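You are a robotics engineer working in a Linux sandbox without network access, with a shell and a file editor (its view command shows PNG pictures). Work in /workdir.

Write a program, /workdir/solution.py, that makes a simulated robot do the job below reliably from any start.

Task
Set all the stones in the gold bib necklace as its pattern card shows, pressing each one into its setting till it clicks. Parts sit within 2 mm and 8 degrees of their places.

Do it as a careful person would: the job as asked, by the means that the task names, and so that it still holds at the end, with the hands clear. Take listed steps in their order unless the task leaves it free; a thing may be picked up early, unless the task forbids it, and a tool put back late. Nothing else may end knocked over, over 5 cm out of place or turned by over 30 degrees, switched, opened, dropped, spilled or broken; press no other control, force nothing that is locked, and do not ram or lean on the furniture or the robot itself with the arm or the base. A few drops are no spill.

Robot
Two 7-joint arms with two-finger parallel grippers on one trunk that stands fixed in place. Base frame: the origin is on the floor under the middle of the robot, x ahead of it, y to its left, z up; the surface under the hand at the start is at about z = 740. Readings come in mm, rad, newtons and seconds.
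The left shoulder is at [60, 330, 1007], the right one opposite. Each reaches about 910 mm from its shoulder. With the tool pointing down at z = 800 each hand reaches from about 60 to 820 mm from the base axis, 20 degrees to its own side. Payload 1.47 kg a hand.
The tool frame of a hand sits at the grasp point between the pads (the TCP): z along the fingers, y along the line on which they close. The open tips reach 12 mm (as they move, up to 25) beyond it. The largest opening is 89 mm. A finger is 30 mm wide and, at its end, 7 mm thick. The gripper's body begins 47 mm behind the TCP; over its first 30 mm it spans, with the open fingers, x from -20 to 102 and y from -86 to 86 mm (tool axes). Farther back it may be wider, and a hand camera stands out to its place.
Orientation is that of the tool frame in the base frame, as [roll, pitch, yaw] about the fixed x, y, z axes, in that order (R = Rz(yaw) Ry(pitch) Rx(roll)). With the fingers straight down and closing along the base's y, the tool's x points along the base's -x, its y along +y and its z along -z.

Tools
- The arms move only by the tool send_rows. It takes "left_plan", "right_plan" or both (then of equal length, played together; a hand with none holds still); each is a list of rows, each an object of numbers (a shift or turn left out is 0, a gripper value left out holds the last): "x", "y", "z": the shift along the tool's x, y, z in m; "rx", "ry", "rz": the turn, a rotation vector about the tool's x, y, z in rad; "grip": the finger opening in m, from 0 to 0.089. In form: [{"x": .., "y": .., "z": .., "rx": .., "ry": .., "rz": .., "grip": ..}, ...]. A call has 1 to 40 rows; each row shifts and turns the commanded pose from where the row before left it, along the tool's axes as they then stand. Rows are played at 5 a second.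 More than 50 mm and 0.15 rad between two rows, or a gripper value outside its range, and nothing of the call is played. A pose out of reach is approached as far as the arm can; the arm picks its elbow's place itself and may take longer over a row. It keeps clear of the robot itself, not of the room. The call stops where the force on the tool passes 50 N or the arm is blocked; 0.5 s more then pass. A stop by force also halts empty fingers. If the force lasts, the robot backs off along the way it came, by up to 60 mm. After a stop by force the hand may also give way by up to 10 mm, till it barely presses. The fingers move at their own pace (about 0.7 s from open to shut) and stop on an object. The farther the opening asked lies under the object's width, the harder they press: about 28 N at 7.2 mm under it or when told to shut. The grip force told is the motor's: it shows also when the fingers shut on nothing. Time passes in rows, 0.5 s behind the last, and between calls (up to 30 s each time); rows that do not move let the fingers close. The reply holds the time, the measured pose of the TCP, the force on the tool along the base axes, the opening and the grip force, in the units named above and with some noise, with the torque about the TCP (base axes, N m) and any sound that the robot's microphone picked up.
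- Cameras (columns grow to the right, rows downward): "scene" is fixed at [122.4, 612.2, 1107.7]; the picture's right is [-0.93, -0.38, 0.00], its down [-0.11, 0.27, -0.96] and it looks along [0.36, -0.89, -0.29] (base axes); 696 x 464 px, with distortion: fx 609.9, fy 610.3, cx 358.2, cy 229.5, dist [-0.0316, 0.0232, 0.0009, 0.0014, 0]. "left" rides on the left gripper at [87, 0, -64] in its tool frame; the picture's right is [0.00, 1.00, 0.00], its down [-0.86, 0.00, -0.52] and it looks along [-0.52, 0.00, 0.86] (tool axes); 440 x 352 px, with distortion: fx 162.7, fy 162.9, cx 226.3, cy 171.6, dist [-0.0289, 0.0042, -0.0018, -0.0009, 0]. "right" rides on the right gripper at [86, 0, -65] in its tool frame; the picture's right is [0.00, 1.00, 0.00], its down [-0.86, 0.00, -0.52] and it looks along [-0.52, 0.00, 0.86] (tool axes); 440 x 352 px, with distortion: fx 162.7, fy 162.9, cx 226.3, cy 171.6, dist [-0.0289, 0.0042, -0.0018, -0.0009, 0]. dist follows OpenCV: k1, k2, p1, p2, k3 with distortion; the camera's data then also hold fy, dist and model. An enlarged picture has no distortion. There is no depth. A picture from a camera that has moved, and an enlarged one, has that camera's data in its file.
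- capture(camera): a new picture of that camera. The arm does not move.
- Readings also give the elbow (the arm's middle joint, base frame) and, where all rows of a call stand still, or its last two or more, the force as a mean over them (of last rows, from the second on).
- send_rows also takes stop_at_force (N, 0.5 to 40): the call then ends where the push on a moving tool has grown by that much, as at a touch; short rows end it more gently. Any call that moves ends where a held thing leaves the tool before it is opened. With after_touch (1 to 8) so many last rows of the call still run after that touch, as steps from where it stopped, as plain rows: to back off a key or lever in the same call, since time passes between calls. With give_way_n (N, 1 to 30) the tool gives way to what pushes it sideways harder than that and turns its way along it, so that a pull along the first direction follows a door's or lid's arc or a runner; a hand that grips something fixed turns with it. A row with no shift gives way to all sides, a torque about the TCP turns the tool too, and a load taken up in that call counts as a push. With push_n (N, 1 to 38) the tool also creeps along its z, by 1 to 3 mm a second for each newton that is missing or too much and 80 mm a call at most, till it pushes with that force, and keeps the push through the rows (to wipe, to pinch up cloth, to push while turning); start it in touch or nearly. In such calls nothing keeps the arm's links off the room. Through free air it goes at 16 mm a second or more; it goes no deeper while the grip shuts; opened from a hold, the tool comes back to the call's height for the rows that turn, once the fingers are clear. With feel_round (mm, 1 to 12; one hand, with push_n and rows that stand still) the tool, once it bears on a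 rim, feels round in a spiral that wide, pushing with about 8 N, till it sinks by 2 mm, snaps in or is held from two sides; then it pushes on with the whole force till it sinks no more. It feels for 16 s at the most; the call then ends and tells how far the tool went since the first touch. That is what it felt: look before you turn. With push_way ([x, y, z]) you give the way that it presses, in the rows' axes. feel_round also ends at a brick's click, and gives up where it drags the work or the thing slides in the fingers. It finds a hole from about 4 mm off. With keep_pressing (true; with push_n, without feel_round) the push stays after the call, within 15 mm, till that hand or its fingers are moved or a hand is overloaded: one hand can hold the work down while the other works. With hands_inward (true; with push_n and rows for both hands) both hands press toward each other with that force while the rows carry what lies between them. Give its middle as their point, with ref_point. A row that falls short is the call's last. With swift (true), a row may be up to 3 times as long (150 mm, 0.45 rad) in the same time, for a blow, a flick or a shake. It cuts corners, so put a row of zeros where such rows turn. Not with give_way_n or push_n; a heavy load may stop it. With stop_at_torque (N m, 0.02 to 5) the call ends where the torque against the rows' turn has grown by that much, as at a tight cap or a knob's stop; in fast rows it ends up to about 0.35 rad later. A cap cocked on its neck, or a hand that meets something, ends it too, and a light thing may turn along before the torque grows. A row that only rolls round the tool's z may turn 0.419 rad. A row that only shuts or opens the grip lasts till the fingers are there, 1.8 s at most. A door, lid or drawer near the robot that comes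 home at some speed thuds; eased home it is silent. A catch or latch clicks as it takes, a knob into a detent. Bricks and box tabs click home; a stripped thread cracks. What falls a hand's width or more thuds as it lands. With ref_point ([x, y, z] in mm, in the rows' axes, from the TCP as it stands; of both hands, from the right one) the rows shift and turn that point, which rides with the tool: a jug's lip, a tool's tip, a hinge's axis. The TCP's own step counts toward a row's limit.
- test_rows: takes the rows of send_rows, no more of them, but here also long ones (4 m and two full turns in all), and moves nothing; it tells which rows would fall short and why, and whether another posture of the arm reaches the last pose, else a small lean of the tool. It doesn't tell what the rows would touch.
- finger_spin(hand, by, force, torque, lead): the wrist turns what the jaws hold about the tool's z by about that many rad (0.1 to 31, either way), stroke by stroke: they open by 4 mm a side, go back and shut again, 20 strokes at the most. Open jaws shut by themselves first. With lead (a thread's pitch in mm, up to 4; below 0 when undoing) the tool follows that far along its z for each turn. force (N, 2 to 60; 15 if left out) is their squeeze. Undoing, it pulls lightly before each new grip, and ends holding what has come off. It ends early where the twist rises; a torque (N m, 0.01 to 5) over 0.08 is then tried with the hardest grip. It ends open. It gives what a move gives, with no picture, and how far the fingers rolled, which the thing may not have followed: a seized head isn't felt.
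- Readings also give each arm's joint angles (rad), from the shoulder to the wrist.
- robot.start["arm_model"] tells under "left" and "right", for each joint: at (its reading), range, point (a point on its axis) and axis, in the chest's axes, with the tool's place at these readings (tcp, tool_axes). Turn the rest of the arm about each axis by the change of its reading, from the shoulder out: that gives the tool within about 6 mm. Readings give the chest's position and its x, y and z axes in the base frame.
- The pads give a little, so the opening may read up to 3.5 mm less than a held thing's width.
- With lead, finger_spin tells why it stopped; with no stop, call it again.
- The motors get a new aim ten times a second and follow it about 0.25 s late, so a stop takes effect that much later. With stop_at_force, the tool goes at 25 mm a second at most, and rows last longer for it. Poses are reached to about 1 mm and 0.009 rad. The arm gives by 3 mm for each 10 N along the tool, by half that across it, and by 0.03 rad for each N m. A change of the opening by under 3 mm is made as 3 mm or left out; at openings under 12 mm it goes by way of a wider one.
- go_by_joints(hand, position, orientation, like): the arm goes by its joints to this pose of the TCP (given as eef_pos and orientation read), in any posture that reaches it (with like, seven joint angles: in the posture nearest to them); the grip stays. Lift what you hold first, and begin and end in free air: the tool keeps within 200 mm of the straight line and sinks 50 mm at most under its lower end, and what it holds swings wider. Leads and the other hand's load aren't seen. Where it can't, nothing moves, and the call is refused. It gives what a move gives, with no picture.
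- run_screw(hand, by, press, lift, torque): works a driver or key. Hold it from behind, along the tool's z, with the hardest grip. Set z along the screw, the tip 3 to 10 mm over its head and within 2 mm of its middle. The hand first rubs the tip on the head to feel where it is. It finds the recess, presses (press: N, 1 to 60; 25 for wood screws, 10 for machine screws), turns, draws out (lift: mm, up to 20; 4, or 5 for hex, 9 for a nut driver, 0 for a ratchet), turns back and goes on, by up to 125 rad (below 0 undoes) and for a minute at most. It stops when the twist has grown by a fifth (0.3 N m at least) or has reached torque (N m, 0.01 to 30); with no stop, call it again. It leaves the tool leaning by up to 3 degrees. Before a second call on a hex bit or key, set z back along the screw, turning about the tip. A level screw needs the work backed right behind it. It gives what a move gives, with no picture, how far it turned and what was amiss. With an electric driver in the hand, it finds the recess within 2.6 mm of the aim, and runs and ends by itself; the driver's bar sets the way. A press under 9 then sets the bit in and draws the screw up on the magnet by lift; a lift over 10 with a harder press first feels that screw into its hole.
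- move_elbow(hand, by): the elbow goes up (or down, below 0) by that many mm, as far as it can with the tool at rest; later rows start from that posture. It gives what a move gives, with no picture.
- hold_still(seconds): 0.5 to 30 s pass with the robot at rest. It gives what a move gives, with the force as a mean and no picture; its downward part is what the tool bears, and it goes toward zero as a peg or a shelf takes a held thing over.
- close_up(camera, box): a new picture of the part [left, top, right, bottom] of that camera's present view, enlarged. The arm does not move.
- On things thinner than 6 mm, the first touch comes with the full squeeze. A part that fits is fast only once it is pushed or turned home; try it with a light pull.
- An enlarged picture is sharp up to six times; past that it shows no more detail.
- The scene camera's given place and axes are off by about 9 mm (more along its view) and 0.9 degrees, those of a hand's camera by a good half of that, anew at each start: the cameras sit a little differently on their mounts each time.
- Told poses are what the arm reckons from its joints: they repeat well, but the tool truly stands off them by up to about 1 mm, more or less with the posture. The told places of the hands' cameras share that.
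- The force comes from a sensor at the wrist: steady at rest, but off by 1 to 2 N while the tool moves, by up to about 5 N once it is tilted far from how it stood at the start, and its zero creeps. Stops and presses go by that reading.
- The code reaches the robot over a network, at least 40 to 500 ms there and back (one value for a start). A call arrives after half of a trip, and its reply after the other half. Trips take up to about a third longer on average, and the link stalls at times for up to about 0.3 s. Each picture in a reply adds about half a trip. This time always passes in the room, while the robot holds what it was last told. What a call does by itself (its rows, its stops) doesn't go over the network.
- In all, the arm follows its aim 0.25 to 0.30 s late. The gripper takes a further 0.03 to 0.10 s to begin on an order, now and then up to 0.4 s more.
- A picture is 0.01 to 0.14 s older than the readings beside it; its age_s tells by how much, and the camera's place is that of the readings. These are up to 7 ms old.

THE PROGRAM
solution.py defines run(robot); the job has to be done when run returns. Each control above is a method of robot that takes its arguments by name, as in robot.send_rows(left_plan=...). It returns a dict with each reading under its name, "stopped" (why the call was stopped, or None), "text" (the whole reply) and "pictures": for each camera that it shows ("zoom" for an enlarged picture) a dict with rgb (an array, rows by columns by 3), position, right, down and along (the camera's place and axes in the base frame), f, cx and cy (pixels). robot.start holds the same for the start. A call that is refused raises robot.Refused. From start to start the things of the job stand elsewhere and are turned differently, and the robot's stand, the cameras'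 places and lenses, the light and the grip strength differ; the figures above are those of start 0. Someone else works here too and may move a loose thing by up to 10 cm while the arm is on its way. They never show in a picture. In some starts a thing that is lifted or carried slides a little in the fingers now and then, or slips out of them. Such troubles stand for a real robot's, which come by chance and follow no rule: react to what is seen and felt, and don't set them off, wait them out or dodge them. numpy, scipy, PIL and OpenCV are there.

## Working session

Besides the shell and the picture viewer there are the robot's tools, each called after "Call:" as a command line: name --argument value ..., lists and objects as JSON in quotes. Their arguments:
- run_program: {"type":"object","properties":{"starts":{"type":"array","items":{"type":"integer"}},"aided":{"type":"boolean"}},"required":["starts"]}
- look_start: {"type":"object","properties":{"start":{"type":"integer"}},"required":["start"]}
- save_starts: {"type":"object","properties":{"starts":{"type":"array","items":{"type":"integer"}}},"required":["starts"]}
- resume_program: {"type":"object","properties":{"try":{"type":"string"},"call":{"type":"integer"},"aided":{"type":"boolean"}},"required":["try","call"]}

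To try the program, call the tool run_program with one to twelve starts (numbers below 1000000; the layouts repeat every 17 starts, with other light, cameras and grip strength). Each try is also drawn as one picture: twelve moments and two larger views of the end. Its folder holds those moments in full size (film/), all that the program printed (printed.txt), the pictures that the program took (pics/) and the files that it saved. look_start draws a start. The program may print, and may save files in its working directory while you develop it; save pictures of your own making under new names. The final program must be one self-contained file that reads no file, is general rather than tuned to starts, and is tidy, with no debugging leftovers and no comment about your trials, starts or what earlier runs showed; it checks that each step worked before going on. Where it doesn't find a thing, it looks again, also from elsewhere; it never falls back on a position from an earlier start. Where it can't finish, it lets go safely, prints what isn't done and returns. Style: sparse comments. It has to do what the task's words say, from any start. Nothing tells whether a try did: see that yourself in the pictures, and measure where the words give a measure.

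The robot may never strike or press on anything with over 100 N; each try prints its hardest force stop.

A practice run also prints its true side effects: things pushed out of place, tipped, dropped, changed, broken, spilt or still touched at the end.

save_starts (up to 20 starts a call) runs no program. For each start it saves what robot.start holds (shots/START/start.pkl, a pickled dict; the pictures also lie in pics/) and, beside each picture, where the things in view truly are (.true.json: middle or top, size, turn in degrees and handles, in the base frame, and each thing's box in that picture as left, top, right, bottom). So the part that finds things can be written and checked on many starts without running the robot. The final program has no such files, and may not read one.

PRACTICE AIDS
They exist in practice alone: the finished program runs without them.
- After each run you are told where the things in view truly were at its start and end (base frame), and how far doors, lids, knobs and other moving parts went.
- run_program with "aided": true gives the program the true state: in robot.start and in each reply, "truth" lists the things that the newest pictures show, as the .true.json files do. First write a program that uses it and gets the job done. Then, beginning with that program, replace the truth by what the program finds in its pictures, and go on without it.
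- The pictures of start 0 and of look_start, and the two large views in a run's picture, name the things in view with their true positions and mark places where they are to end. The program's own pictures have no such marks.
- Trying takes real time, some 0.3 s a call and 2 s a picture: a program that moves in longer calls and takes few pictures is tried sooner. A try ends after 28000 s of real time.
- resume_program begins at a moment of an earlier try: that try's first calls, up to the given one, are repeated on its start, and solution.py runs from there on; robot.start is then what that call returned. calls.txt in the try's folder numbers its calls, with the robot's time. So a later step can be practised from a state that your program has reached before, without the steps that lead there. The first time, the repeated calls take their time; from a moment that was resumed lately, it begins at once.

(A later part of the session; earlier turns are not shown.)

```bash
cd /workdir; ls; ls dev dev/src; wc -l dev/src/*; cat dev/src/i_job.py
```

```text
dev
pics
runs
shots
solution.py
start0
dev:
ba0.py
ba1.py
build.sh
calls.py
cards.pkl
e1.py
e2.py
e3.py
e4.py
e5.py
e6.py
ed.py
fake.py
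final.py
final_a.py
k1.py
lay.py
layouts.pkl
logwrap.py
mkset.py
mont.py
off.py
patch.py
placings.pkl
setfit.py
show.py
src
src_v11
src_v12
src_v13
src_v14
src_v15
src_v16
src_v19
stats.py
story.py
t1.py
t10.py
t11.py
t12.py
t13.py
t14.py
t15.py
t16.py
t17.py
t18.py
t19.py
t2.py
t20.py
t21.py
t22.py
t23.py
t24.py
t25.py
t26.py
t27.py
t3.py
t4.py
t5.py
t6.py
t7.py
t8.py
t9.py
tumble.pkl
v0.py
x1.py
x2.py
x3.py
x4.py
xlib.py

dev/src:
a_base.py
b_model.py
c_arm.py
d_view.py
e_bib.py
f_card.py
g_stones.py
h_plan.py
i_job.py
   55 dev/src/a_base.py
  138 dev/src/b_model.py
  192 dev/src/c_arm.py
  110 dev/src/d_view.py
   98 dev/src/e_bib.py
   57 dev/src/f_card.py
  127 dev/src/g_stones.py
  203 dev/src/h_plan.py
  475 dev/src/i_job.py
 1455 total


# ---------------------------------------------------------------- the job

RELAY_SPOTS = np.array([(-30., 0.), (22., 0.), (-5., 28.), (-5., -28.)])
SURVEY_STATIONS = ((-130, 0, 257), (-50, 90, 210), (-190, -70, 230))
SURVEY_TILES = [(u, v) for u, vs in ((-215, (-235, 255)), (-25, (-235, 255, 10)), (-215, [10]), (165, (-235, 255)))
                for v in vs]
note = lambda *a, **k: None


class Job:
    def __init__(self, robot):
        self.robot = robot
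        self.arm = Arm(robot)
        self.eye = Eye(robot, self.arm)
        self.bib = self.room = self.white = self.tints = None
        self.bib_touched = False
        self.todo = list(range(len(LAYOUT)))
        self.loose = {}
        self.shunned, self.failed = [], []

    def setting(self, index):
        return self.bib @ Pose(SEATS[index], np.eye(3))

    def seat(self, index):
        """Where a stone rests in its setting before it is pressed home."""
        return self.bib @ Pose(SEATS[index] + RESTING * UP, np.eye(3))

    def done(self):
        return [index for index in range(len(LAYOUT)) if index not in self.todo]

    def grounds_under(self, pos):
        """The heights that a stone at this place may lie on, the likeliest first."""
        if cv2.pointPolygonTest(BIB_OUTLINE.astype(np.float32), tuple(self.bib.inverse()(pos)[:2]), False) > 0:
            return [PLATE_LEVEL + RESTING, PLATE_LEVEL + 4.5]
        away = self.room.off_board(pos)
        return [BOARD_TOP] if away < 0 else [TABLE] if away < 30 else [TRAY_FLOOR, TABLE]

    def lifted(self):
        now = self.arm.aim
        return raised(now, max(0, CRUISE - now[2]))

    def travel(self, aim, grip=None):
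        """Goes to an aim above the work. Larger turns are made upright and over the bib."""
        now, way = self.arm.aim, [self.lifted()]
        if abs(aim[3] - now[3]) > 0.3:
            local = np.clip(self.bib.inverse()(now[:3]), [-130, -60, 0], [-15, 60, 200])
            hub = at_height(self.bib(local), max(CRUISE, min(now[2], aim[2])))
            way += [np.r_[hub, now[3], 0], np.r_[hub, aim[3], 0]]
        return self.arm.go(*way, aim, grip=grip)

    def over_bib(self, u, v, height, lean=0.):
        return np.r_[self.bib([u, v, height]), self.bib.yaw, lean]

    # -- getting to know the bench

    def park_left(self):
        start = self.robot.start
        axes = Rotation.from_euler('xyz', start['left_orientation']).as_matrix()
        shift = (np.array([330., 310., 1120.]) - start['left_eef_pos']) @ axes / 1000
        count = int(np.linalg.norm(shift) / 0.035) + 1
        self.robot.send_rows(left_plan=[dict(zip('xyz', (shift / count).tolist()))] * count)

    def find_bib(self):
        for pos in ((440, -200, 1050), (580, -200, 1050), (440, -80, 1050), (480, -310, 1050)):
            self.arm.go(np.r_[pos, 0.85 * self.arm.aim[3], 0], np.r_[pos, 0, 0], np.r_[pos, 0, 30 * DEG], grip=88)
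            view = self.eye.look()
            match, bib = spot_bib(view)
            note('bib', match, bib.pos)
            if match > 0.75:
                self.bib = bib
                if self.calibrate(view):
                    return
        raise Trouble('the necklace was not found')

    def look_at_bib(self, margin):
        return self.eye.look(self.bib(at_height(BIB_EDGE + margin * unit(BIB_EDGE - BIB_MIDDLE[:2]), 0.)))

    def calibrate(self, first_view):
        """Views of the bib from three sides give both its place and how the camera sits on the hand."""
        views = []
        for heading, height in ((0, 155), (0, 85), (-90, 85), (-90, 155), (90, 155), (90, 85)):
            heading = self.bib.yaw + heading * DEG
            pos = self.bib(BIB_MIDDLE + height * UP) - 45 * level(heading)
            self.arm.go(np.r_[pos, self.arm.aim[3], 0], np.r_[pos, heading, 0], grip=0)
            views.append(self.look_at_bib(20))
        self.eye.register(views + [first_view])
        bib, mount, agreeing = fit_bib(views, self.bib, self.eye.mount, (14, 8, 4, 2, 1, 1), calibrate=True)
        note('calibrated', bib.pos, bib.yaw, mount, agreeing, self.eye.offset, self.eye.on_tool.pos)
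        if agreeing > 120:
            self.bib, self.eye.mount = bib, mount
        return agreeing > 120

    def track_bib(self):
        """The bib has some play between its pins. If it is farther off than that, it is sought anew."""
        for height in (None, 200, 290):
            if height:
                self.travel(self.over_bib(-130, 0, height, 31 * DEG))
                self.bib = spot_bib(self.eye.look())[1]
            self.travel(self.over_bib(-130, 0, 120), grip=0)
            bib, _, agreeing = fit_bib([self.look_at_bib(20)], self.bib, self.eye.mount, (12, 6, 3, 1.5, 1))
            note('track', bib(BIB_MIDDLE) - self.bib(BIB_MIDDLE), bib.yaw - self.bib.yaw, agreeing)
            if agreeing > 150:
                self.bib, self.bib_touched = bib, False
                return
        raise Trouble('the necklace was lost from sight')

    def read_pattern(self):
        for u, v in ((15, 0), (-30, 70), (-30, -70), (-80, 0)):
            self.travel(self.over_bib(u, v, 357, 45 * DEG), grip=88)
            view = self.eye.look()
            pattern = read_card(view.rgb)
            if pattern:
                self.white, self.tints, foot = pattern
                left, right = view.ground(foot, TABLE)
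                self.room = Room(self.bib, Pose((left + right) / 2, spin(bearing(left - right) - np.pi / 2)))
                note('card', self.room.card.pos - self.bib.pos, self.room.card.yaw / DEG)
                return
        raise Trouble('the pattern card could not be read')

    # -- finding the stones

    def misfit(self, colour, index):
        """How badly a colour suits a seat, the more so if the card shows it on another stone of that cut."""
        gaps = np.linalg.norm(self.tints - colour, axis=1)
        return 3 * gaps[index] - 2 * min(gap for gap, (cut, *_) in zip(gaps, LAYOUT) if cut is LAYOUT[index][0])

    def stone(self, view, cut, score, pose):
        return Stone(cut, pose, tint(colour_of(view, cut, pose), self.white), score)

    def look_closely(self, cut, feet, reach):
        """Beside the board a stone can only have fallen, so there it is tried in every pose."""
        view = self.eye.look(feet[0] + box((-12 - reach, 12 + reach), (-12 - reach, 12 + reach), (0, 12)))
        sure = 0.62 if 0 < self.room.off_board(feet[0]) < 42 or self.failed else 0.42
        stone = self.stone(view, cut, *Edges(view).find_stone(cut, feet, reach, sure))
        note('close', cut.name, stone.score, stone.foot, stone.foot - feet[0], stone.pose.tilt / DEG,
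             view=view, cut=cut, pose=stone.pose)
        return stone

    def may_lie_at(self, pos):
        """Rules out the set stones, those drawn on the card and what is far from the work."""
        u, v, _ = self.bib.inverse()(pos)
        return (abs(v) < 320 and -340 < u < 200 and self.room.off_card(pos) > 10
                and all(apart(pos, self.seat(index).pos) > 10 for index in self.done()))

    def doubts(self, stone):
        """How often a stone was sought at this one's place in vain."""
        return sum(apart(stone.foot, spot) < 10 for spot in self.shunned)

    def stones_in(self, view, seats):
        edges, found = Edges(view), []
        smooth = cv2.blur(view.rgb, (7, 7))
        for pixel in blobs(view, TABLE + 12):
            z = self.grounds_under(view.ground(pixel, PLATE_LEVEL + 5))[0]
            foot = view.ground(pixel, z + 7) - 7 * UP
            colour = tint(smooth[int(pixel[1]), int(pixel[0])], self.white)
            for cut in {LAYOUT[i][0] for i in seats if self.misfit(colour, i) < 0.7 and self.may_lie_at(foot)}:
                score, pose = edges.find(cut, cut.upright(foot), 7)
                if score > 0.13 and view.shows(view.project(pose(cut.corners))).all():
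                    found.append(self.stone(view, cut, score, pose))
        return found

    def allot(self, found):
        """Gives each empty seat the likeliest of the stones found, none of them twice."""
        offers = [(stone.score - 0.3 * self.misfit(stone.colour, i) - 0.15 * self.doubts(stone), i, stone)
                  for stone in found for i in self.todo
                  if stone.cut is LAYOUT[i][0] and self.misfit(stone.colour, i) < 0.6]
        self.loose = {}
        for _, index, stone in sorted(offers, key=lambda offer: -offer[0]):
            if index not in self.loose and all(apart(stone.foot, other.foot) > 13 for other in self.loose.values()):
                self.loose[index] = stone

    def sift(self, found):
        """Allots the stones found. Doubtful ones must bear an enlarged look, the more so in an odd place."""
        while True:
            self.allot(found)
            stone = next((stone for stone in self.loose.values() if not stone.checked), None)
            if stone is None:
                return
            found.remove(stone)
            if stone.score < 0.4:
                stone = self.look_closely(stone.cut, [stone.foot], 6)
            u, v, _ = self.bib.inverse()(stone.foot)
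            odd = u > 75 or abs(v) > 265 or self.doubts(stone)
            if stone.score > (0.38 if odd else 0.28) and self.may_lie_at(stone.foot):
                stone.checked = True
                found.append(stone)

    def survey(self):
        """Looks the bench over, from more sides if need be, until each empty seat has its stone."""
        found, missing = list(self.loose.values()), [i for i in self.todo if i not in self.loose]
        for station in SURVEY_STATIONS:
            self.travel(self.over_bib(*station, 31 * DEG), grip=0)
            for count, (u, v) in enumerate(SURVEY_TILES, 1):
                view = self.eye.look(self.bib(box((u - 116, u + 116), (v - 145, v + 145), [-15])))
                found += self.stones_in(view, missing)
                if count >= 4:
                    self.sift(found)
                    trusted = [stone for stone in self.loose.values() if not self.doubts(stone)]
                    if sum(stone.score > 0.33 and stone.upright for stone in trusted) == len(self.todo):
                        break
            note('survey', count, {i: (s.foot.round().tolist(), round(float(s.score), 2)) for i, s in self.loose.items() if i in missing})
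            if len(trusted) == len(self.todo):
                return

    def inspect(self, index, reach):
        """Looks at a seat's stone from close by. Tells whether it is there."""
        foot = self.loose[index].foot
        feet = [foot] if self.in_setting(index) else [at_height(foot, z) for z in self.grounds_under(foot)]
        stone = self.look_closely(LAYOUT[index][0], feet, reach)
        note('inspect', index, stone.score, self.misfit(stone.colour, index))
        if stone.score > 0.3 and self.misfit(stone.colour, index) < 0.75 and self.may_lie_at(stone.foot):
            self.loose[index], stone.checked = stone, True
            return True
        self.shunned.append(foot)
        return False

    # -- handling a stone

    def plan(self, index):
        neighbours = points_of((LAYOUT[i][0], self.setting(i)) for i in self.done())
        obstacles = np.vstack([neighbours, self.bib(EDGE_POINTS),
                               points_of((cut.setting, self.setting(i)) for i, (cut, *_) in enumerate(LAYOUT)),
                               points_of((other.cut, other.pose) for i, other in self.loose.items() if i != index)])
        return choose_grasp(self.loose[index], obstacles, self.room, self.arm.aim, self.seat(index), neighbours,
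                            self.failed)

    def approach(self, index):
        """Brings the open jaws over a seat's stone, as it lies now. Gives the grasp, or None."""
        grasp = self.plan(index)
        for _ in range(3):
            self.travel(grasp.above(), grasp.opening)
            if not self.inspect(index, 12):
                self.failed.append(grasp.aim)
                del self.loose[index]
                return None
            grasp = self.plan(index)
            change = grasp.above() - self.arm.aim
            if grasp.roll or (np.linalg.norm(change[:3]) < 8 and np.hypot(*change[3:]) < 0.3):
                break
        if self.travel(grasp.above(), grasp.opening):
            return grasp
        self.failed.append(grasp.aim)
        return None

    def pick(self, index, grasp):
        """Takes hold of a seat's stone. Gives its pose in the hand, or None."""
        arm, stone = self.arm, self.loose[index]
        if stone.on_board or grasp.lift:
            if not arm.move(grasp.aim, step=5., feel=5.):
                arm.shift(1.5 * UP)
        else:
            if arm.move(raised(grasp.aim, 1), step=5., feel=5.):
                arm.touch(raised(grasp.aim, -9))
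            note('floor', arm.pos[2] - grasp.aim[2])
            arm.shift(np.clip(grasp.aim[2] + 1 - arm.pos[2], 1., 1.5 if grasp.aim[4] else 3.) * UP)
        self.bib_touched |= stone.on_board and not grasp.final
        high = arm.pos[2] - grasp.aim[2]
        if high < max(grasp.slack, 1.5):
            arm.grip(max(0, grasp.width - (8 if grasp.final else 14)))
            if not arm.holding:
                self.shunned.append(self.loose.pop(index).foot)
        hold = Pose(arm.pos, arm.rot).inverse() @ stone.pose
        note('picked', grasp.aim[3:] / DEG, arm.pos - grasp.aim[:3], arm.width - grasp.width, hold.pos, grasp.final, grasp.roll / DEG, arm.holding, grasp.lift, grasp.slack)
        hold.pos[1] -= hold(STONE_MIDDLE)[1]
        if arm.holding and -10 < arm.width - grasp.width < 4.5 and not arm.popped:
            grasp.final &= abs(high) < 2 and abs(arm.width - grasp.width) < 1.5
            return hold
        self.failed.append(grasp.aim)
        self.let_go(max(grasp.opening, arm.width + 4 * arm.holding))
        return None

    def let_go(self, opening):
        self.arm.grip(opening)
        self.arm.move(self.lifted())

    def set_down(self):
        """Sinks till the held stone bears on something and lets it go. Tells whether it was still held."""
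        arm = self.arm
        if arm.holding:
            arm.touch(raised(arm.aim, TABLE + 10 - arm.aim[2]))
        held = arm.holding
        note('set down', arm.pos, held)
        self.let_go(arm.width + 6)
        return held

    def carry(self, aim):
        return self.travel(raised(aim, max(12, CRUISE - aim[2]))) and self.arm.holding

    def relay(self, index, grasp, hold):
        """Stands the stone on the board inside the neck ring, where it can be taken anew."""
        arm, stone, cut = self.arm, self.loose[index], LAYOUT[index][0]
        heading, lean = grasp.aim[3:]
        if grasp.roll:
            heading, lean = 85 * DEG, lean + grasp.roll
        elif stone.tumbled:  # it is laid crosswise, since only a hand turned sideways has the room to roll it
            axis = heading if stone.upside_down else bearing(stone.pose.rot[:, 2])
            heading, lean = heading + wrap(np.pi / 2 - axis, np.pi), 0.
            heading -= np.pi * np.sign(heading) * (abs(heading) > 1.8)
        elif not lean:
            heading = np.clip(self.heading_for(cut, hold), -1.8, 1.8)
        turned = Pose(np.zeros(3), attitude(heading, lean))
        lowest = turned(np.vstack([hold(cut.corners), box((-15, 15), [0], [TIP])]))[:, 2].min()
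        offset = np.r_[at_height(turned(hold(STONE_MIDDLE)), lowest), -heading, -lean]
        others = [other.foot for i, other in self.loose.items() if i != index]
        spots = sorted(self.bib(at_height(RELAY_SPOTS + [0, 10 * (lean > 52 * DEG)], -PLATE)),
                       key=lambda spot: -min([45.] + [apart(spot, other) for other in others])
                       - min(0, spare_reach(np.r_[spot, 0, 0] - offset)))
        for spot in spots:
            aim = np.r_[spot, 0, 0] - offset
            if not self.carry(aim) or arm.move(raised(aim, 5), step=5., feel=5.):
                break
        stone.pose = standing(*spot, (turned @ hold).yaw)
        return self.set_down()

    def heading_for(self, cut, hold):
        now = Pose(self.arm.pos, self.arm.rot) @ hold
        return self.arm.aim[3] + wrap(self.bib.yaw - now.yaw, cut.period)

    def seating_aim(self, index, hold):
        heading = self.heading_for(LAYOUT[index][0], hold)
        return np.r_[self.seat(index).pos - attitude(heading) @ hold.pos, heading, 0]

    def line_up(self, index, hold):
        """Sees the held stone and its setting in one picture. Gives the aim that brings them together, or None."""
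        cut, base = LAYOUT[index][0], self.setting(index)
        held = Pose(self.arm.pos, self.arm.rot) @ hold
        view = self.eye.look(np.vstack([held(1.2 * cut.corners), base(1.25 * cut.setting.corners)]))
        expected, edges = view.tool @ hold, Edges(view)
        score, seen = edges.find(cut, [Pose(expected.pos, spin(expected.yaw + turn * DEG)) for turn in (0, -5, 5)], 4)
        freer, loose = edges.refine(cut, seen, 'xyrdab')
        note('in hand', score, (seen.pos - expected.pos) @ view.tool.rot, wrap(seen.yaw - expected.yaw) / DEG,
             freer, loose.pos[2] - seen.pos[2], loose.tilt / DEG, view=view, cut=cut, pose=seen)
        if score < 0.22 or np.linalg.norm(seen.pos - expected.pos) > 1.7 or (
                freer > score + 0.04 and (loose.tilt > 4 * DEG or abs(loose.pos[2] - seen.pos[2]) > 3)):
            return None
        view.free &= 1 - view.mask(seen(1.06 * cut.corners))
        score, setting = Edges(view).find(cut.setting, [base], 4, 'xy')
        note('setting', index, score, setting.pos - base.pos, view=view, cut=cut, pose=setting)
        if score < 0.2:
            return None
        self.bib = Pose(self.bib.pos + setting.pos - base.pos, self.bib.rot)
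        return self.seating_aim(index, view.tool.inverse() @ seen)

    def land(self, aim):
        """Sinks the stone into its setting. If it bears on the rim, it is lifted and tried again."""
        arm = self.arm
        if not arm.move(raised(aim, 9), step=6., feel=5.):
            return False
        miss = np.zeros(5)
        for allowed in (0.55, 0.55, 1.):
            if not arm.move(raised(aim - miss, 3.5), step=3., feel=5.):
                return False
            arm.touch(raised(aim - miss, -8))
            note('landed', arm.pos - aim[:3])
            if arm.pos[2] < aim[2] + allowed:
                return True
            miss[:2] = 0.6 * (arm.pos - aim[:3])[:2]
        return False

    def place(self, index, grasp, hold):
        """Puts the held stone into its setting or, failing that, down for a new grasp. False if it is lost."""
        for _ in range(2 * grasp.final):
            aim = self.seating_aim(index, hold)
            if not self.carry(aim - np.r_[15 * level(aim[3]), 0, 0]):
                break
            self.bib_touched = True
            aim = self.line_up(index, hold)
            if aim is None:
                break
            if self.land(aim) and self.arm.holding:
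                self.let_go(self.arm.width + 4)
                self.loose[index].pose = self.seat(index)
                return True
        return self.arm.holding and self.relay(index, grasp, hold)

    def in_setting(self, index):
        stone, seat = self.loose[index], self.seat(index)
        return (np.linalg.norm(stone.foot - seat.pos) < 1.7 and stone.upright
                and abs(wrap(stone.pose.yaw - seat.yaw, stone.cut.period)) < 12 * DEG)

    def press(self, index):
        """Presses the stone down with the shut fingertips till it clicks."""
        arm = self.arm
        top = np.r_[self.seat(index).pos + (STONE_HEIGHT + TIP) * UP, arm.aim[3], 0]
        arm.move(raised(top, CRUISE - top[2]), grip=0, rest=1)
        arm.clicked, self.bib_touched = False, True
        if arm.move(raised(top, 3), step=5., feel=5., rest=2):
            unloaded, sink = arm.force, 7.
            arm.pressing = True
            for _ in range(16):
                load = arm.force - unloaded
                if arm.clicked or load[2] > 43 or arm.pos[2] < top[2] - 4.5:
                    break
                if not arm.shift(np.r_[0.3 * load[:2], -sink], step=2., rest=2):
                    break
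                sink = np.clip((46 - (arm.force - unloaded)[2]) / 3.5, 1., 4.)
                note('  load', arm.force - unloaded, arm.pos - top[:3], arm.aim[:3] - top[:3])
            note('pressed', index, arm.clicked)
            arm.pressing = False
            arm.move(raised(top, 5), step=6.)
        arm.move(self.lifted())
        return arm.clicked

    def review(self):
        """A pop tells that a set stone has come loose. Each is looked for, and pressed again if it is there."""
        self.arm.popped = False
        self.track_bib()
        for index in self.done():
            cut, setting = LAYOUT[index][0], self.setting(index)
            self.travel(np.r_[at_height(setting.pos, CRUISE), self.bib.yaw, 0], grip=30)
            view = self.eye.look(setting(1.5 * cut.corners))
            score, pose = Edges(view).find(cut, [setting, self.seat(index)], 2)
            note('review', index, score, pose.pos - setting.pos, view=view, cut=cut, pose=pose)
            if score > 0.3 and apart(pose.pos, setting.pos) < 2.5:
                self.press(index)
            else:
                self.todo.append(index)

    def set_stone(self, index):
        self.shunned, self.failed = [], []
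        for _ in range(10):
            if self.arm.popped:
                self.review()
            if self.bib_touched:
                self.track_bib()
            if index not in self.loose:
                self.survey()
            if index not in self.loose:
                return
            grasp = self.approach(index)
            hold = grasp and self.pick(index, grasp)
            if not hold:
                continue
            if not self.place(index, grasp, hold):
                del self.loose[index]
            elif self.in_setting(index) and self.inspect(index, 4) and self.in_setting(index) and self.press(index):
                del self.loose[index]
                self.todo.remove(index)
                return

    def work(self):
        self.park_left()
        self.find_bib()
        self.read_pattern()
        self.survey()
        self.room.include(self.loose.values())
        self.arm.linkage.elbow_limit = min(self.arm.linkage.elbow_limit, self.room.right + 150)
        for _ in range(3):
            for index in list(self.todo):
                self.set_stone(index)
            if self.arm.popped:
                self.review()

    def withdraw(self):
        """Sets down what the hand may hold and takes it clear of the work."""
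        if self.arm.holding:
            self.set_down()
        self.arm.move(self.lifted())
        if self.bib:
            self.travel(self.over_bib(-130, 0, 200, 31 * DEG))


def run(robot):
    job = Job(robot)
    try:
        job.work()
    except Exception as trouble:  # whatever went wrong, the hand has to let go and come clear
        print('Stopped:', repr(trouble))
    job.withdraw()
    for index in job.todo:
        print(f'Not set: the {LAYOUT[index][0].name} stone at {SEATS[index][:2].round()} on the bib')
    if not job.todo:
        print('All stones are set.')
```

```bash
cd /workdir; cat dev/src/a_base.py dev/src/b_model.py dev/src/c_arm.py
```

```text
"""Sets the stones of the bib necklace as its pattern card shows. Units: mm, rad, N."""
from dataclasses import dataclass
from itertools import product

import cv2
import numpy as np
from scipy import ndimage, optimize
from scipy.spatial.transform import Rotation

UP = np.array([0., 0., 1.])
TABLE = 740.
DEG = np.pi / 180


class Trouble(Exception):
    pass


def unit(v):
    return v / np.linalg.norm(v, axis=-1, keepdims=True)


def wrap(angle, period=2 * np.pi):
    return (angle + period / 2) % period - period / 2


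def rotation(vector):
    return cv2.Rodrigues(np.asarray(vector, float))[0]


def spin(angle):
    return rotation(angle * UP)


def level(angle):
    return np.array([np.cos(angle), np.sin(angle), 0.])


def bearing(vector):
    return np.arctan2(vector[1], vector[0])


def apart(first, second):
    return np.linalg.norm(first[:2] - second[:2])


def at_height(points, z):
    points = np.asarray(points, float)[..., :2]
    return np.concatenate([points, np.full(points.shape[:-1] + (1,), z)], -1)


def attitude(heading, lean=0.):
    """Tool axes with the camera's side facing `heading` and raised by `lean`; the jaws close level."""
    return Rotation.from_euler('ZXY', [heading, np.pi, lean]).as_matrix()


# ---------------------------------------------------------------- the parts
# The bib's frame: origin in the middle of the neck opening, x away from the pendant, z on the plate.

STONE_HEIGHT = 11.45
STONE_MIDDLE = 5.1 * UP
CROWN = ((0., 1.), (7.5, 1.), (10.1, 0.8), (STONE_HEIGHT, 0.52))
BEZEL = ((0., 1.92), (3.6, 1.92), (3.6, 1.05), (2.57, 0.35), (0.1, 0.35))
PLATE = 3.0
PLATE_LEVEL = TABLE + 23
RESTING = 1.8
BOARD = np.array([[-184., -107.], [74., 107.]])
BOARD_TOP = PLATE_LEVEL - PLATE
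TRAY_FLOOR, TRAY_RIM = TABLE + 4, TABLE + 9


def mirrored(half):
    half = np.array(half, float)
    return np.vstack([half, half[half[:, 1] > 0][::-1] * [1, -1]])


def ellipse(a, b, corners=16, phase=0.):
    angles = phase + np.arange(corners) * 2 * np.pi / corners
    return np.c_[a * np.cos(angles), b * np.sin(angles)]


def square(half, flat=0.7):
    return half * mirrored([(1, flat), (flat, 1), (-flat, 1), (-1, flat)])


def side_normals(outline):
    return unit(np.roll(outline, -1, 0) - outline)[:, ::-1] * [1, -1]


def grown(outline, by):
    normals = side_normals(outline)
    before = np.roll(normals, 1, 0)
    return outline + by * (normals + before) / (1 + (normals * before).sum(1, keepdims=True))


class Solid:
    """Points on the edges of a surface through a series of rings, each with the two faces that meet there."""

    def __init__(self, rings, closed):
        rings = np.array(rings)
        self.corners = rings.reshape(-1, 3)
        ahead = np.roll(rings, -1, 1)
        facets = unit(np.cross(ahead[:-1] - rings[:-1], rings[1:] - rings[:-1]))
        lid = np.tile(UP, (1, rings.shape[1], 1))
        faces = np.concatenate([-lid, facets, lid] if closed else [facets[:1], facets, facets[-1:]])
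        edges = [np.stack([rings, ahead, faces[:-1], faces[1:]], 2)]
        if closed:
            edges.append(np.stack([rings[:-1], rings[1:], facets, np.roll(facets, 1, 1)], 2))
        edges = np.concatenate(edges).reshape(-1, 4, 3)
        lengths = np.linalg.norm(edges[:, 1] - edges[:, 0], axis=1)
        counts = np.maximum(1, (lengths / 0.9).astype(int))
        shares = np.concatenate([(np.arange(n) + 1) / (n + 1) for n in counts])
        edges = edges.repeat(counts, 0)
        self.points = edges[:, 0] + shares[:, None] * (edges[:, 1] - edges[:, 0])
        self.tangents = unit(edges[:, 1] - edges[:, 0])
        self.faces = edges[:, 2:]


class Cut(Solid):
    """A stone's shape: its outline, how often it repeats in a turn, and the lines the jaws can hold it on."""

    def __init__(self, name, outline, repeats, holds, poor_holds=()):
        super().__init__([at_height(outline * scale, z) for z, scale in CROWN], closed=True)
        self.name, self.outline, self.period = name, outline, 2 * np.pi / repeats
        self.holds, self.sure = np.r_[holds, poor_holds] * DEG, len(holds)
        self.setting = Solid([at_height(grown(outline, by), z) for z, by in BEZEL], closed=False)

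    def upright(self, foot):
        return [Pose(foot, spin(yaw)) for yaw in np.arange(0, self.period - 0.01, 7.5 * DEG)]

    def tumbled(self, foot):
        """Sets of like poses of a stone that lies upside down, on its side or aslant."""
        sides = {round(bearing(normal) % self.period, 2) for normal, a, b in
                 zip(side_normals(self.outline), self.outline, np.roll(self.outline, -1, 0))
                 if abs((a + b) @ unit(b - a)) < np.linalg.norm(b - a) + 1}
        sets = [[pose.rot @ rotation([0, np.pi, 0]) for pose in self.upright(foot)]]
        sets += [[spin(yaw) @ rotation([0, tilt, 0]) @ spin(-side) for side in sides for yaw in yaws]
                 for tilt in np.array([65, 90, 120, 150]) * DEG for yaws in np.arange(0, 360, 10).reshape(4, -1) * DEG]
        return [[Pose(foot - self.foot(Pose(np.zeros(3), turn)), turn) for turn in turns] for turns in sets]

    def foot(self, pose):
        """The point under the stone's middle, as low as its lowest corner."""
        return at_height(pose(STONE_MIDDLE), pose(self.corners)[:, 2].min())


ANY_WAY = np.arange(0.5, 8) * 22.5
SMALL_ROUND = Cut('small round', ellipse(8, 8), 16, ANY_WAY)
BIG_ROUND = Cut('big round', ellipse(9.5, 9.5), 16, ANY_WAY)
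OVAL = Cut('oval', ellipse(11, 8), 2, [90], [0])
HEXAGON = Cut('hexagon', ellipse(11, 11, 6, np.pi / 6), 6, (0, 60, 120))
SMALL_SQUARE = Cut('small square', square(8), 4, (0, 90), (45, 135))
BIG_SQUARE = Cut('big square', square(10), 4, (0, 90), (45, 135))
TEARDROP = Cut('teardrop', mirrored([(14.1, 0), (8.6, 4.45), (2.35, 8.05), (-2.9, 10), (-7.1, 9.55), (-10.7, 7.45),
                                     (-13.15, 4.05), (-14.05, 0)]), 1, [90], [0])

# Cut, distance from the neck's middle and bearing. Those that the jaws can hold in fewest ways come first.
LAYOUT = ((HEXAGON, 82, 0), (BIG_SQUARE, 116, 0), (OVAL, 116, 19), (OVAL, 116, -19), (TEARDROP, 155, 0),
          (SMALL_SQUARE, 82, 46), (SMALL_SQUARE, 82, -46), (BIG_ROUND, 82, 23), (BIG_ROUND, 82, -23),
          (SMALL_ROUND, 116, 38), (SMALL_ROUND, 116, -38), (SMALL_ROUND, 82, 69), (SMALL_ROUND, 82, -69))
SEATS = [np.array([-r * np.cos(a * DEG), r * np.sin(a * DEG), 0.]) for _, r, a in LAYOUT]
BIB_EDGE = mirrored([(-9.24, 71.17), (-26.91, 92.67), (-48.41, 86.97), (-68.00, 83.41), (-96.37, 86.52),
                     (-112.98, 67.53), (-125.45, 47.39), (-139.03, 26.67), (-170.09, 14.46), (-176.3, 0)])
NECK_EDGE = np.array([63.75 * level(a * DEG)[:2] - [0.65, 0] for a in range(260, 99, -5)])
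BIB_OUTLINE = np.vstack([BIB_EDGE, NECK_EDGE])
BIB_MIDDLE = np.array([-85., 0., 0.])


@dataclass
class Pose:
    pos: np.ndarray
    rot: np.ndarray

    def __call__(self, points):
        return np.asarray(points) @ self.rot.T + self.pos

    def __matmul__(self, other):
        return Pose(self(other.pos), self.rot @ other.rot)

    def inverse(self):
        return Pose(-self.pos @ self.rot, self.rot.T)

    @property
    def yaw(self):
        return bearing(self.rot[:, 0])

    @property
    def tilt(self):
        return np.arccos(np.clip(self.rot[2, 2], -1, 1))


def standing(x, y, z, yaw):
    return Pose(np.array([x, y, z], float), spin(yaw))


# ---------------------------------------------------------------- the arm
# An aim is [x, y, z, heading, lean] of the right hand.

TIP = 25.
CAMERA_AT = np.array([86.2, 0., -65.])
SHOULDER = np.array([60., -330., 1007.])
HEADING_LIMIT = 112 * DEG


def tool_at(aim):
    return Pose(np.array(aim[:3]), attitude(*aim[3:]))


def raised(aim, by):
    return aim + [0, 0, by, 0, 0]


def turn_between(first, second):
    return Rotation.from_matrix(first.T @ second).as_rotvec()


def route(aims, step=30., eased=True):
    """The aims of the rows that lead along straight legs from the first aim to the last."""
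    rows = []
    for start, goal in zip(aims, aims[1:]):
        span = goal - start
        rolls_only = not span[:3].any() and not start[4] and not goal[4]
        count = max(np.linalg.norm(span[:3]) / step, np.hypot(*span[3:]) / (0.24 if rolls_only else 0.095))
        shares = np.linspace(0, 1, int(np.ceil(count)) + 1)[1:]
        rows += [start + span * (share ** 2 * (3 - 2 * share) if eased else share) for share in shares]
    return rows


class Linkage:
    """The arm's joints, to foresee where a move takes the elbow."""

    def __init__(self, start):
        model, chest = start['arm_model']['right'], np.array(start['chest position'])
        self.zero, self.limits = np.array(model['at']), np.array(model['range']).T
        self.points, self.axes = model['point'] + chest, unit(np.array(model['axis']))
        self.tool = Pose(model['tcp'] + chest, Rotation.from_matrix(np.transpose(model['tool_axes'])).as_matrix())
        self.limits[:, [0, 2]] = [[-1.35], [1.35]]
        self.elbow_limit = SHOULDER[1] - 5

    def place(self, joints):
        frame, points, axes = Pose(np.zeros(3), np.eye(3)), [], []
        for point, axis, angle in zip(self.points, self.axes, joints - self.zero):
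            points.append(frame(point))
            axes.append(frame.rot @ axis)
            turn = rotation(axis * angle)
            frame = frame @ Pose(point - turn @ point, turn)
        tool = frame @ self.tool
        return tool, np.hstack([np.cross(axes, tool.pos - points), axes]).T, points[3]

    def reach(self, joints, goal):
        for _ in range(2):
            tool, jacobian, _ = self.place(joints)
            change = np.linalg.pinv(jacobian) @ np.r_[goal.pos - tool.pos, tool.rot @ turn_between(tool.rot, goal.rot)]
            joints = joints + change / max(1., np.abs(change).max() / 0.4)
        return joints

    def ease(self, joints):
        """How far the elbow and the joints are from their limits, in mm or the like."""
        _, side, height = self.place(joints)[2]
        travel = np.minimum(joints - self.limits[0], self.limits[1] - joints).min()
        return min(side - self.elbow_limit, -130 - side, height - 1030, 100 * travel - 5)

    def outlook(self, joints, rows):
        """How many of the rows can be played at ease, and the least ease on the way."""
        least = self.ease(joints)
        floor = min(0, least - 3)
        for count in range(0, len(rows), 2):
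            joints = self.reach(joints, tool_at(rows[min(count + 1, len(rows) - 1)]))
            least = min(least, self.ease(joints))
            if least < floor:
                return count, least
        return len(rows), least

    def swings(self, joints):
        """Runs of postures that swing the elbow round with the tool at rest."""
        tool, jacobian, _ = self.place(joints)
        for sign in (1, -1):
            way, postures = sign * np.linalg.svd(jacobian)[2][-1], [joints]
            for _ in range(12):
                idle = np.linalg.svd(self.place(postures[-1])[1])[2][-1]
                way = idle * np.sign(idle @ way)
                postures.append(self.reach(postures[-1] + 0.2 * way, tool))
                if self.ease(postures[-1]) < min(self.ease(joints), 0) - 8:
                    break
                yield postures[:0:-3][::-1]

    def prepare(self, joints, rows):
        """The swing to make before the rows, if one helps."""
        count, least = self.outlook(joints, rows)
        if count == len(rows) and least > -10:
            return []
        best, swing = max(((self.outlook(run[-1], rows), run) for run in self.swings(joints)),
                          key=lambda option: option[0], default=((0, 0), []))
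        return swing if best > (count, least) and (best[0] == len(rows) or count == 0) else []


class Arm:
    def __init__(self, robot):
        self.robot = robot
        self.linkage = Linkage(robot.start)
        self.clicked = self.popped = self.pressing = False
        self.read(robot.start)
        self.adopt_reading()

    def read(self, reply):
        self.pos = np.array(reply['right_eef_pos'], float)
        self.rot = Rotation.from_euler('xyz', reply['right_orientation']).as_matrix()
        self.force = np.array(reply.get('right_mean force', reply['right_contact_force']), float)
        self.width = reply['right_gripper_width']
        self.holding = self.width > 9 and reply['right_gripper_force'] > 8
        self.joints = np.array(reply['right_joint angles'])
        self.clicked |= any(sound in str(reply.get('heard')) for sound in ('snap', 'click'))
        self.popped |= 'pop' in str(reply.get('heard'))

    def adopt_reading(self):
        heading = np.arctan2(self.rot[0, 1], -self.rot[1, 1])
        heading = wrap(heading + self.joints[6]) - self.joints[6]
        self.aim = np.r_[self.pos, heading, np.arctan2(self.rot[2, 0], -self.rot[2, 2])]
        self.aim_rot = self.rot

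    def play(self, aims, grip=None, feel=None):
        """Sends one row for each aim. Returns False if the arm was stopped or fell short.

        Rows are steps from a commanded pose that isn't told, so its estimate is drawn toward the readings.
        """
        rows, start = [], self.aim
        while np.linalg.norm(askew := turn_between(self.aim_rot, attitude(*start[3:]))) > 0.05:
            rows.append(dict(zip(('rx', 'ry', 'rz'), (0.04 * unit(askew)).tolist())))
            self.aim_rot = self.aim_rot @ rotation(0.04 * unit(askew))
        if abs(aims[0][3] - start[3]) > 0.14:  # so fast a roll needs a row to itself
            aims = [np.r_[aims[0][:3], start[3:]]] + aims
        for aim in aims:
            rot = attitude(*aim[3:])
            change = np.r_[self.aim_rot.T @ (aim - self.aim)[:3] / 1000, turn_between(self.aim_rot, rot)]
            rows.append(dict(zip(('x', 'y', 'z', 'rx', 'ry', 'rz'), change.round(7).tolist())))
            if grip is not None:
                rows[-1]['grip'] = float(np.clip(grip, 0, 88)) / 1000
            self.aim, self.aim_rot = aim, rot
        options = {'stop_at_force': feel} if feel else {}
        for first in range(0, len(rows), 40):
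            reply = self.robot.send_rows(right_plan=rows[first:first + 40], **options)
            self.read(reply)
            if reply['stopped']:
                break
        span, miss = self.aim - start, self.pos - self.aim[:3]
        astray = np.linalg.norm(miss) > 5 or np.linalg.norm(turn_between(self.rot, self.aim_rot)) > 0.05
        if reply['stopped'] and "row's line" in reply['stopped'] and np.abs(span[3:]).max() < 0.02:
            way = unit(span[:3])
            self.aim = np.r_[start[:3] + way * (way @ (self.pos - start[:3])), self.aim[3:]]
            return False
        if reply['stopped'] or (astray and not self.pressing):
            self.adopt_reading()
            return False
        if np.linalg.norm(span[:3]) > 3.5 and not self.pressing:
            self.aim = self.aim + np.r_[miss / 2, 0, 0]
        return True

    def move(self, goal, grip=None, step=30., feel=None, rest=0):
        return self.play(route([self.aim, goal], step, not feel) + [goal] * rest or [goal], grip, feel)

    def go(self, *aims, grip=None):
        """Goes through free air along the aims, with the elbow kept in."""
        rows = route([self.aim, *aims]) + [aims[-1]]
        while rows:
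            for posture in self.linkage.prepare(self.joints, rows):
                try:
                    self.read(self.robot.go_by_joints(
                        hand='right', position=self.aim[:3].tolist(), like=posture.tolist(),
                        orientation=Rotation.from_matrix(self.aim_rot).as_euler('xyz').tolist()))
                except self.robot.Refused:
                    break
            count = max(1, self.linkage.outlook(self.joints, rows)[0])  # the swing may not have come about
            if not self.play(rows[:count], grip):
                return False
            rows = rows[count:]
        return True

    def shift(self, by, **options):
        return self.move(self.aim + np.r_[by, 0, 0], **options)

    def grip(self, width):
        return self.move(self.aim, width, rest=1)

    def touch(self, goal):
        """Sinks slowly toward an aim till it meets something."""
        self.move(goal, step=1., feel=3.)
```

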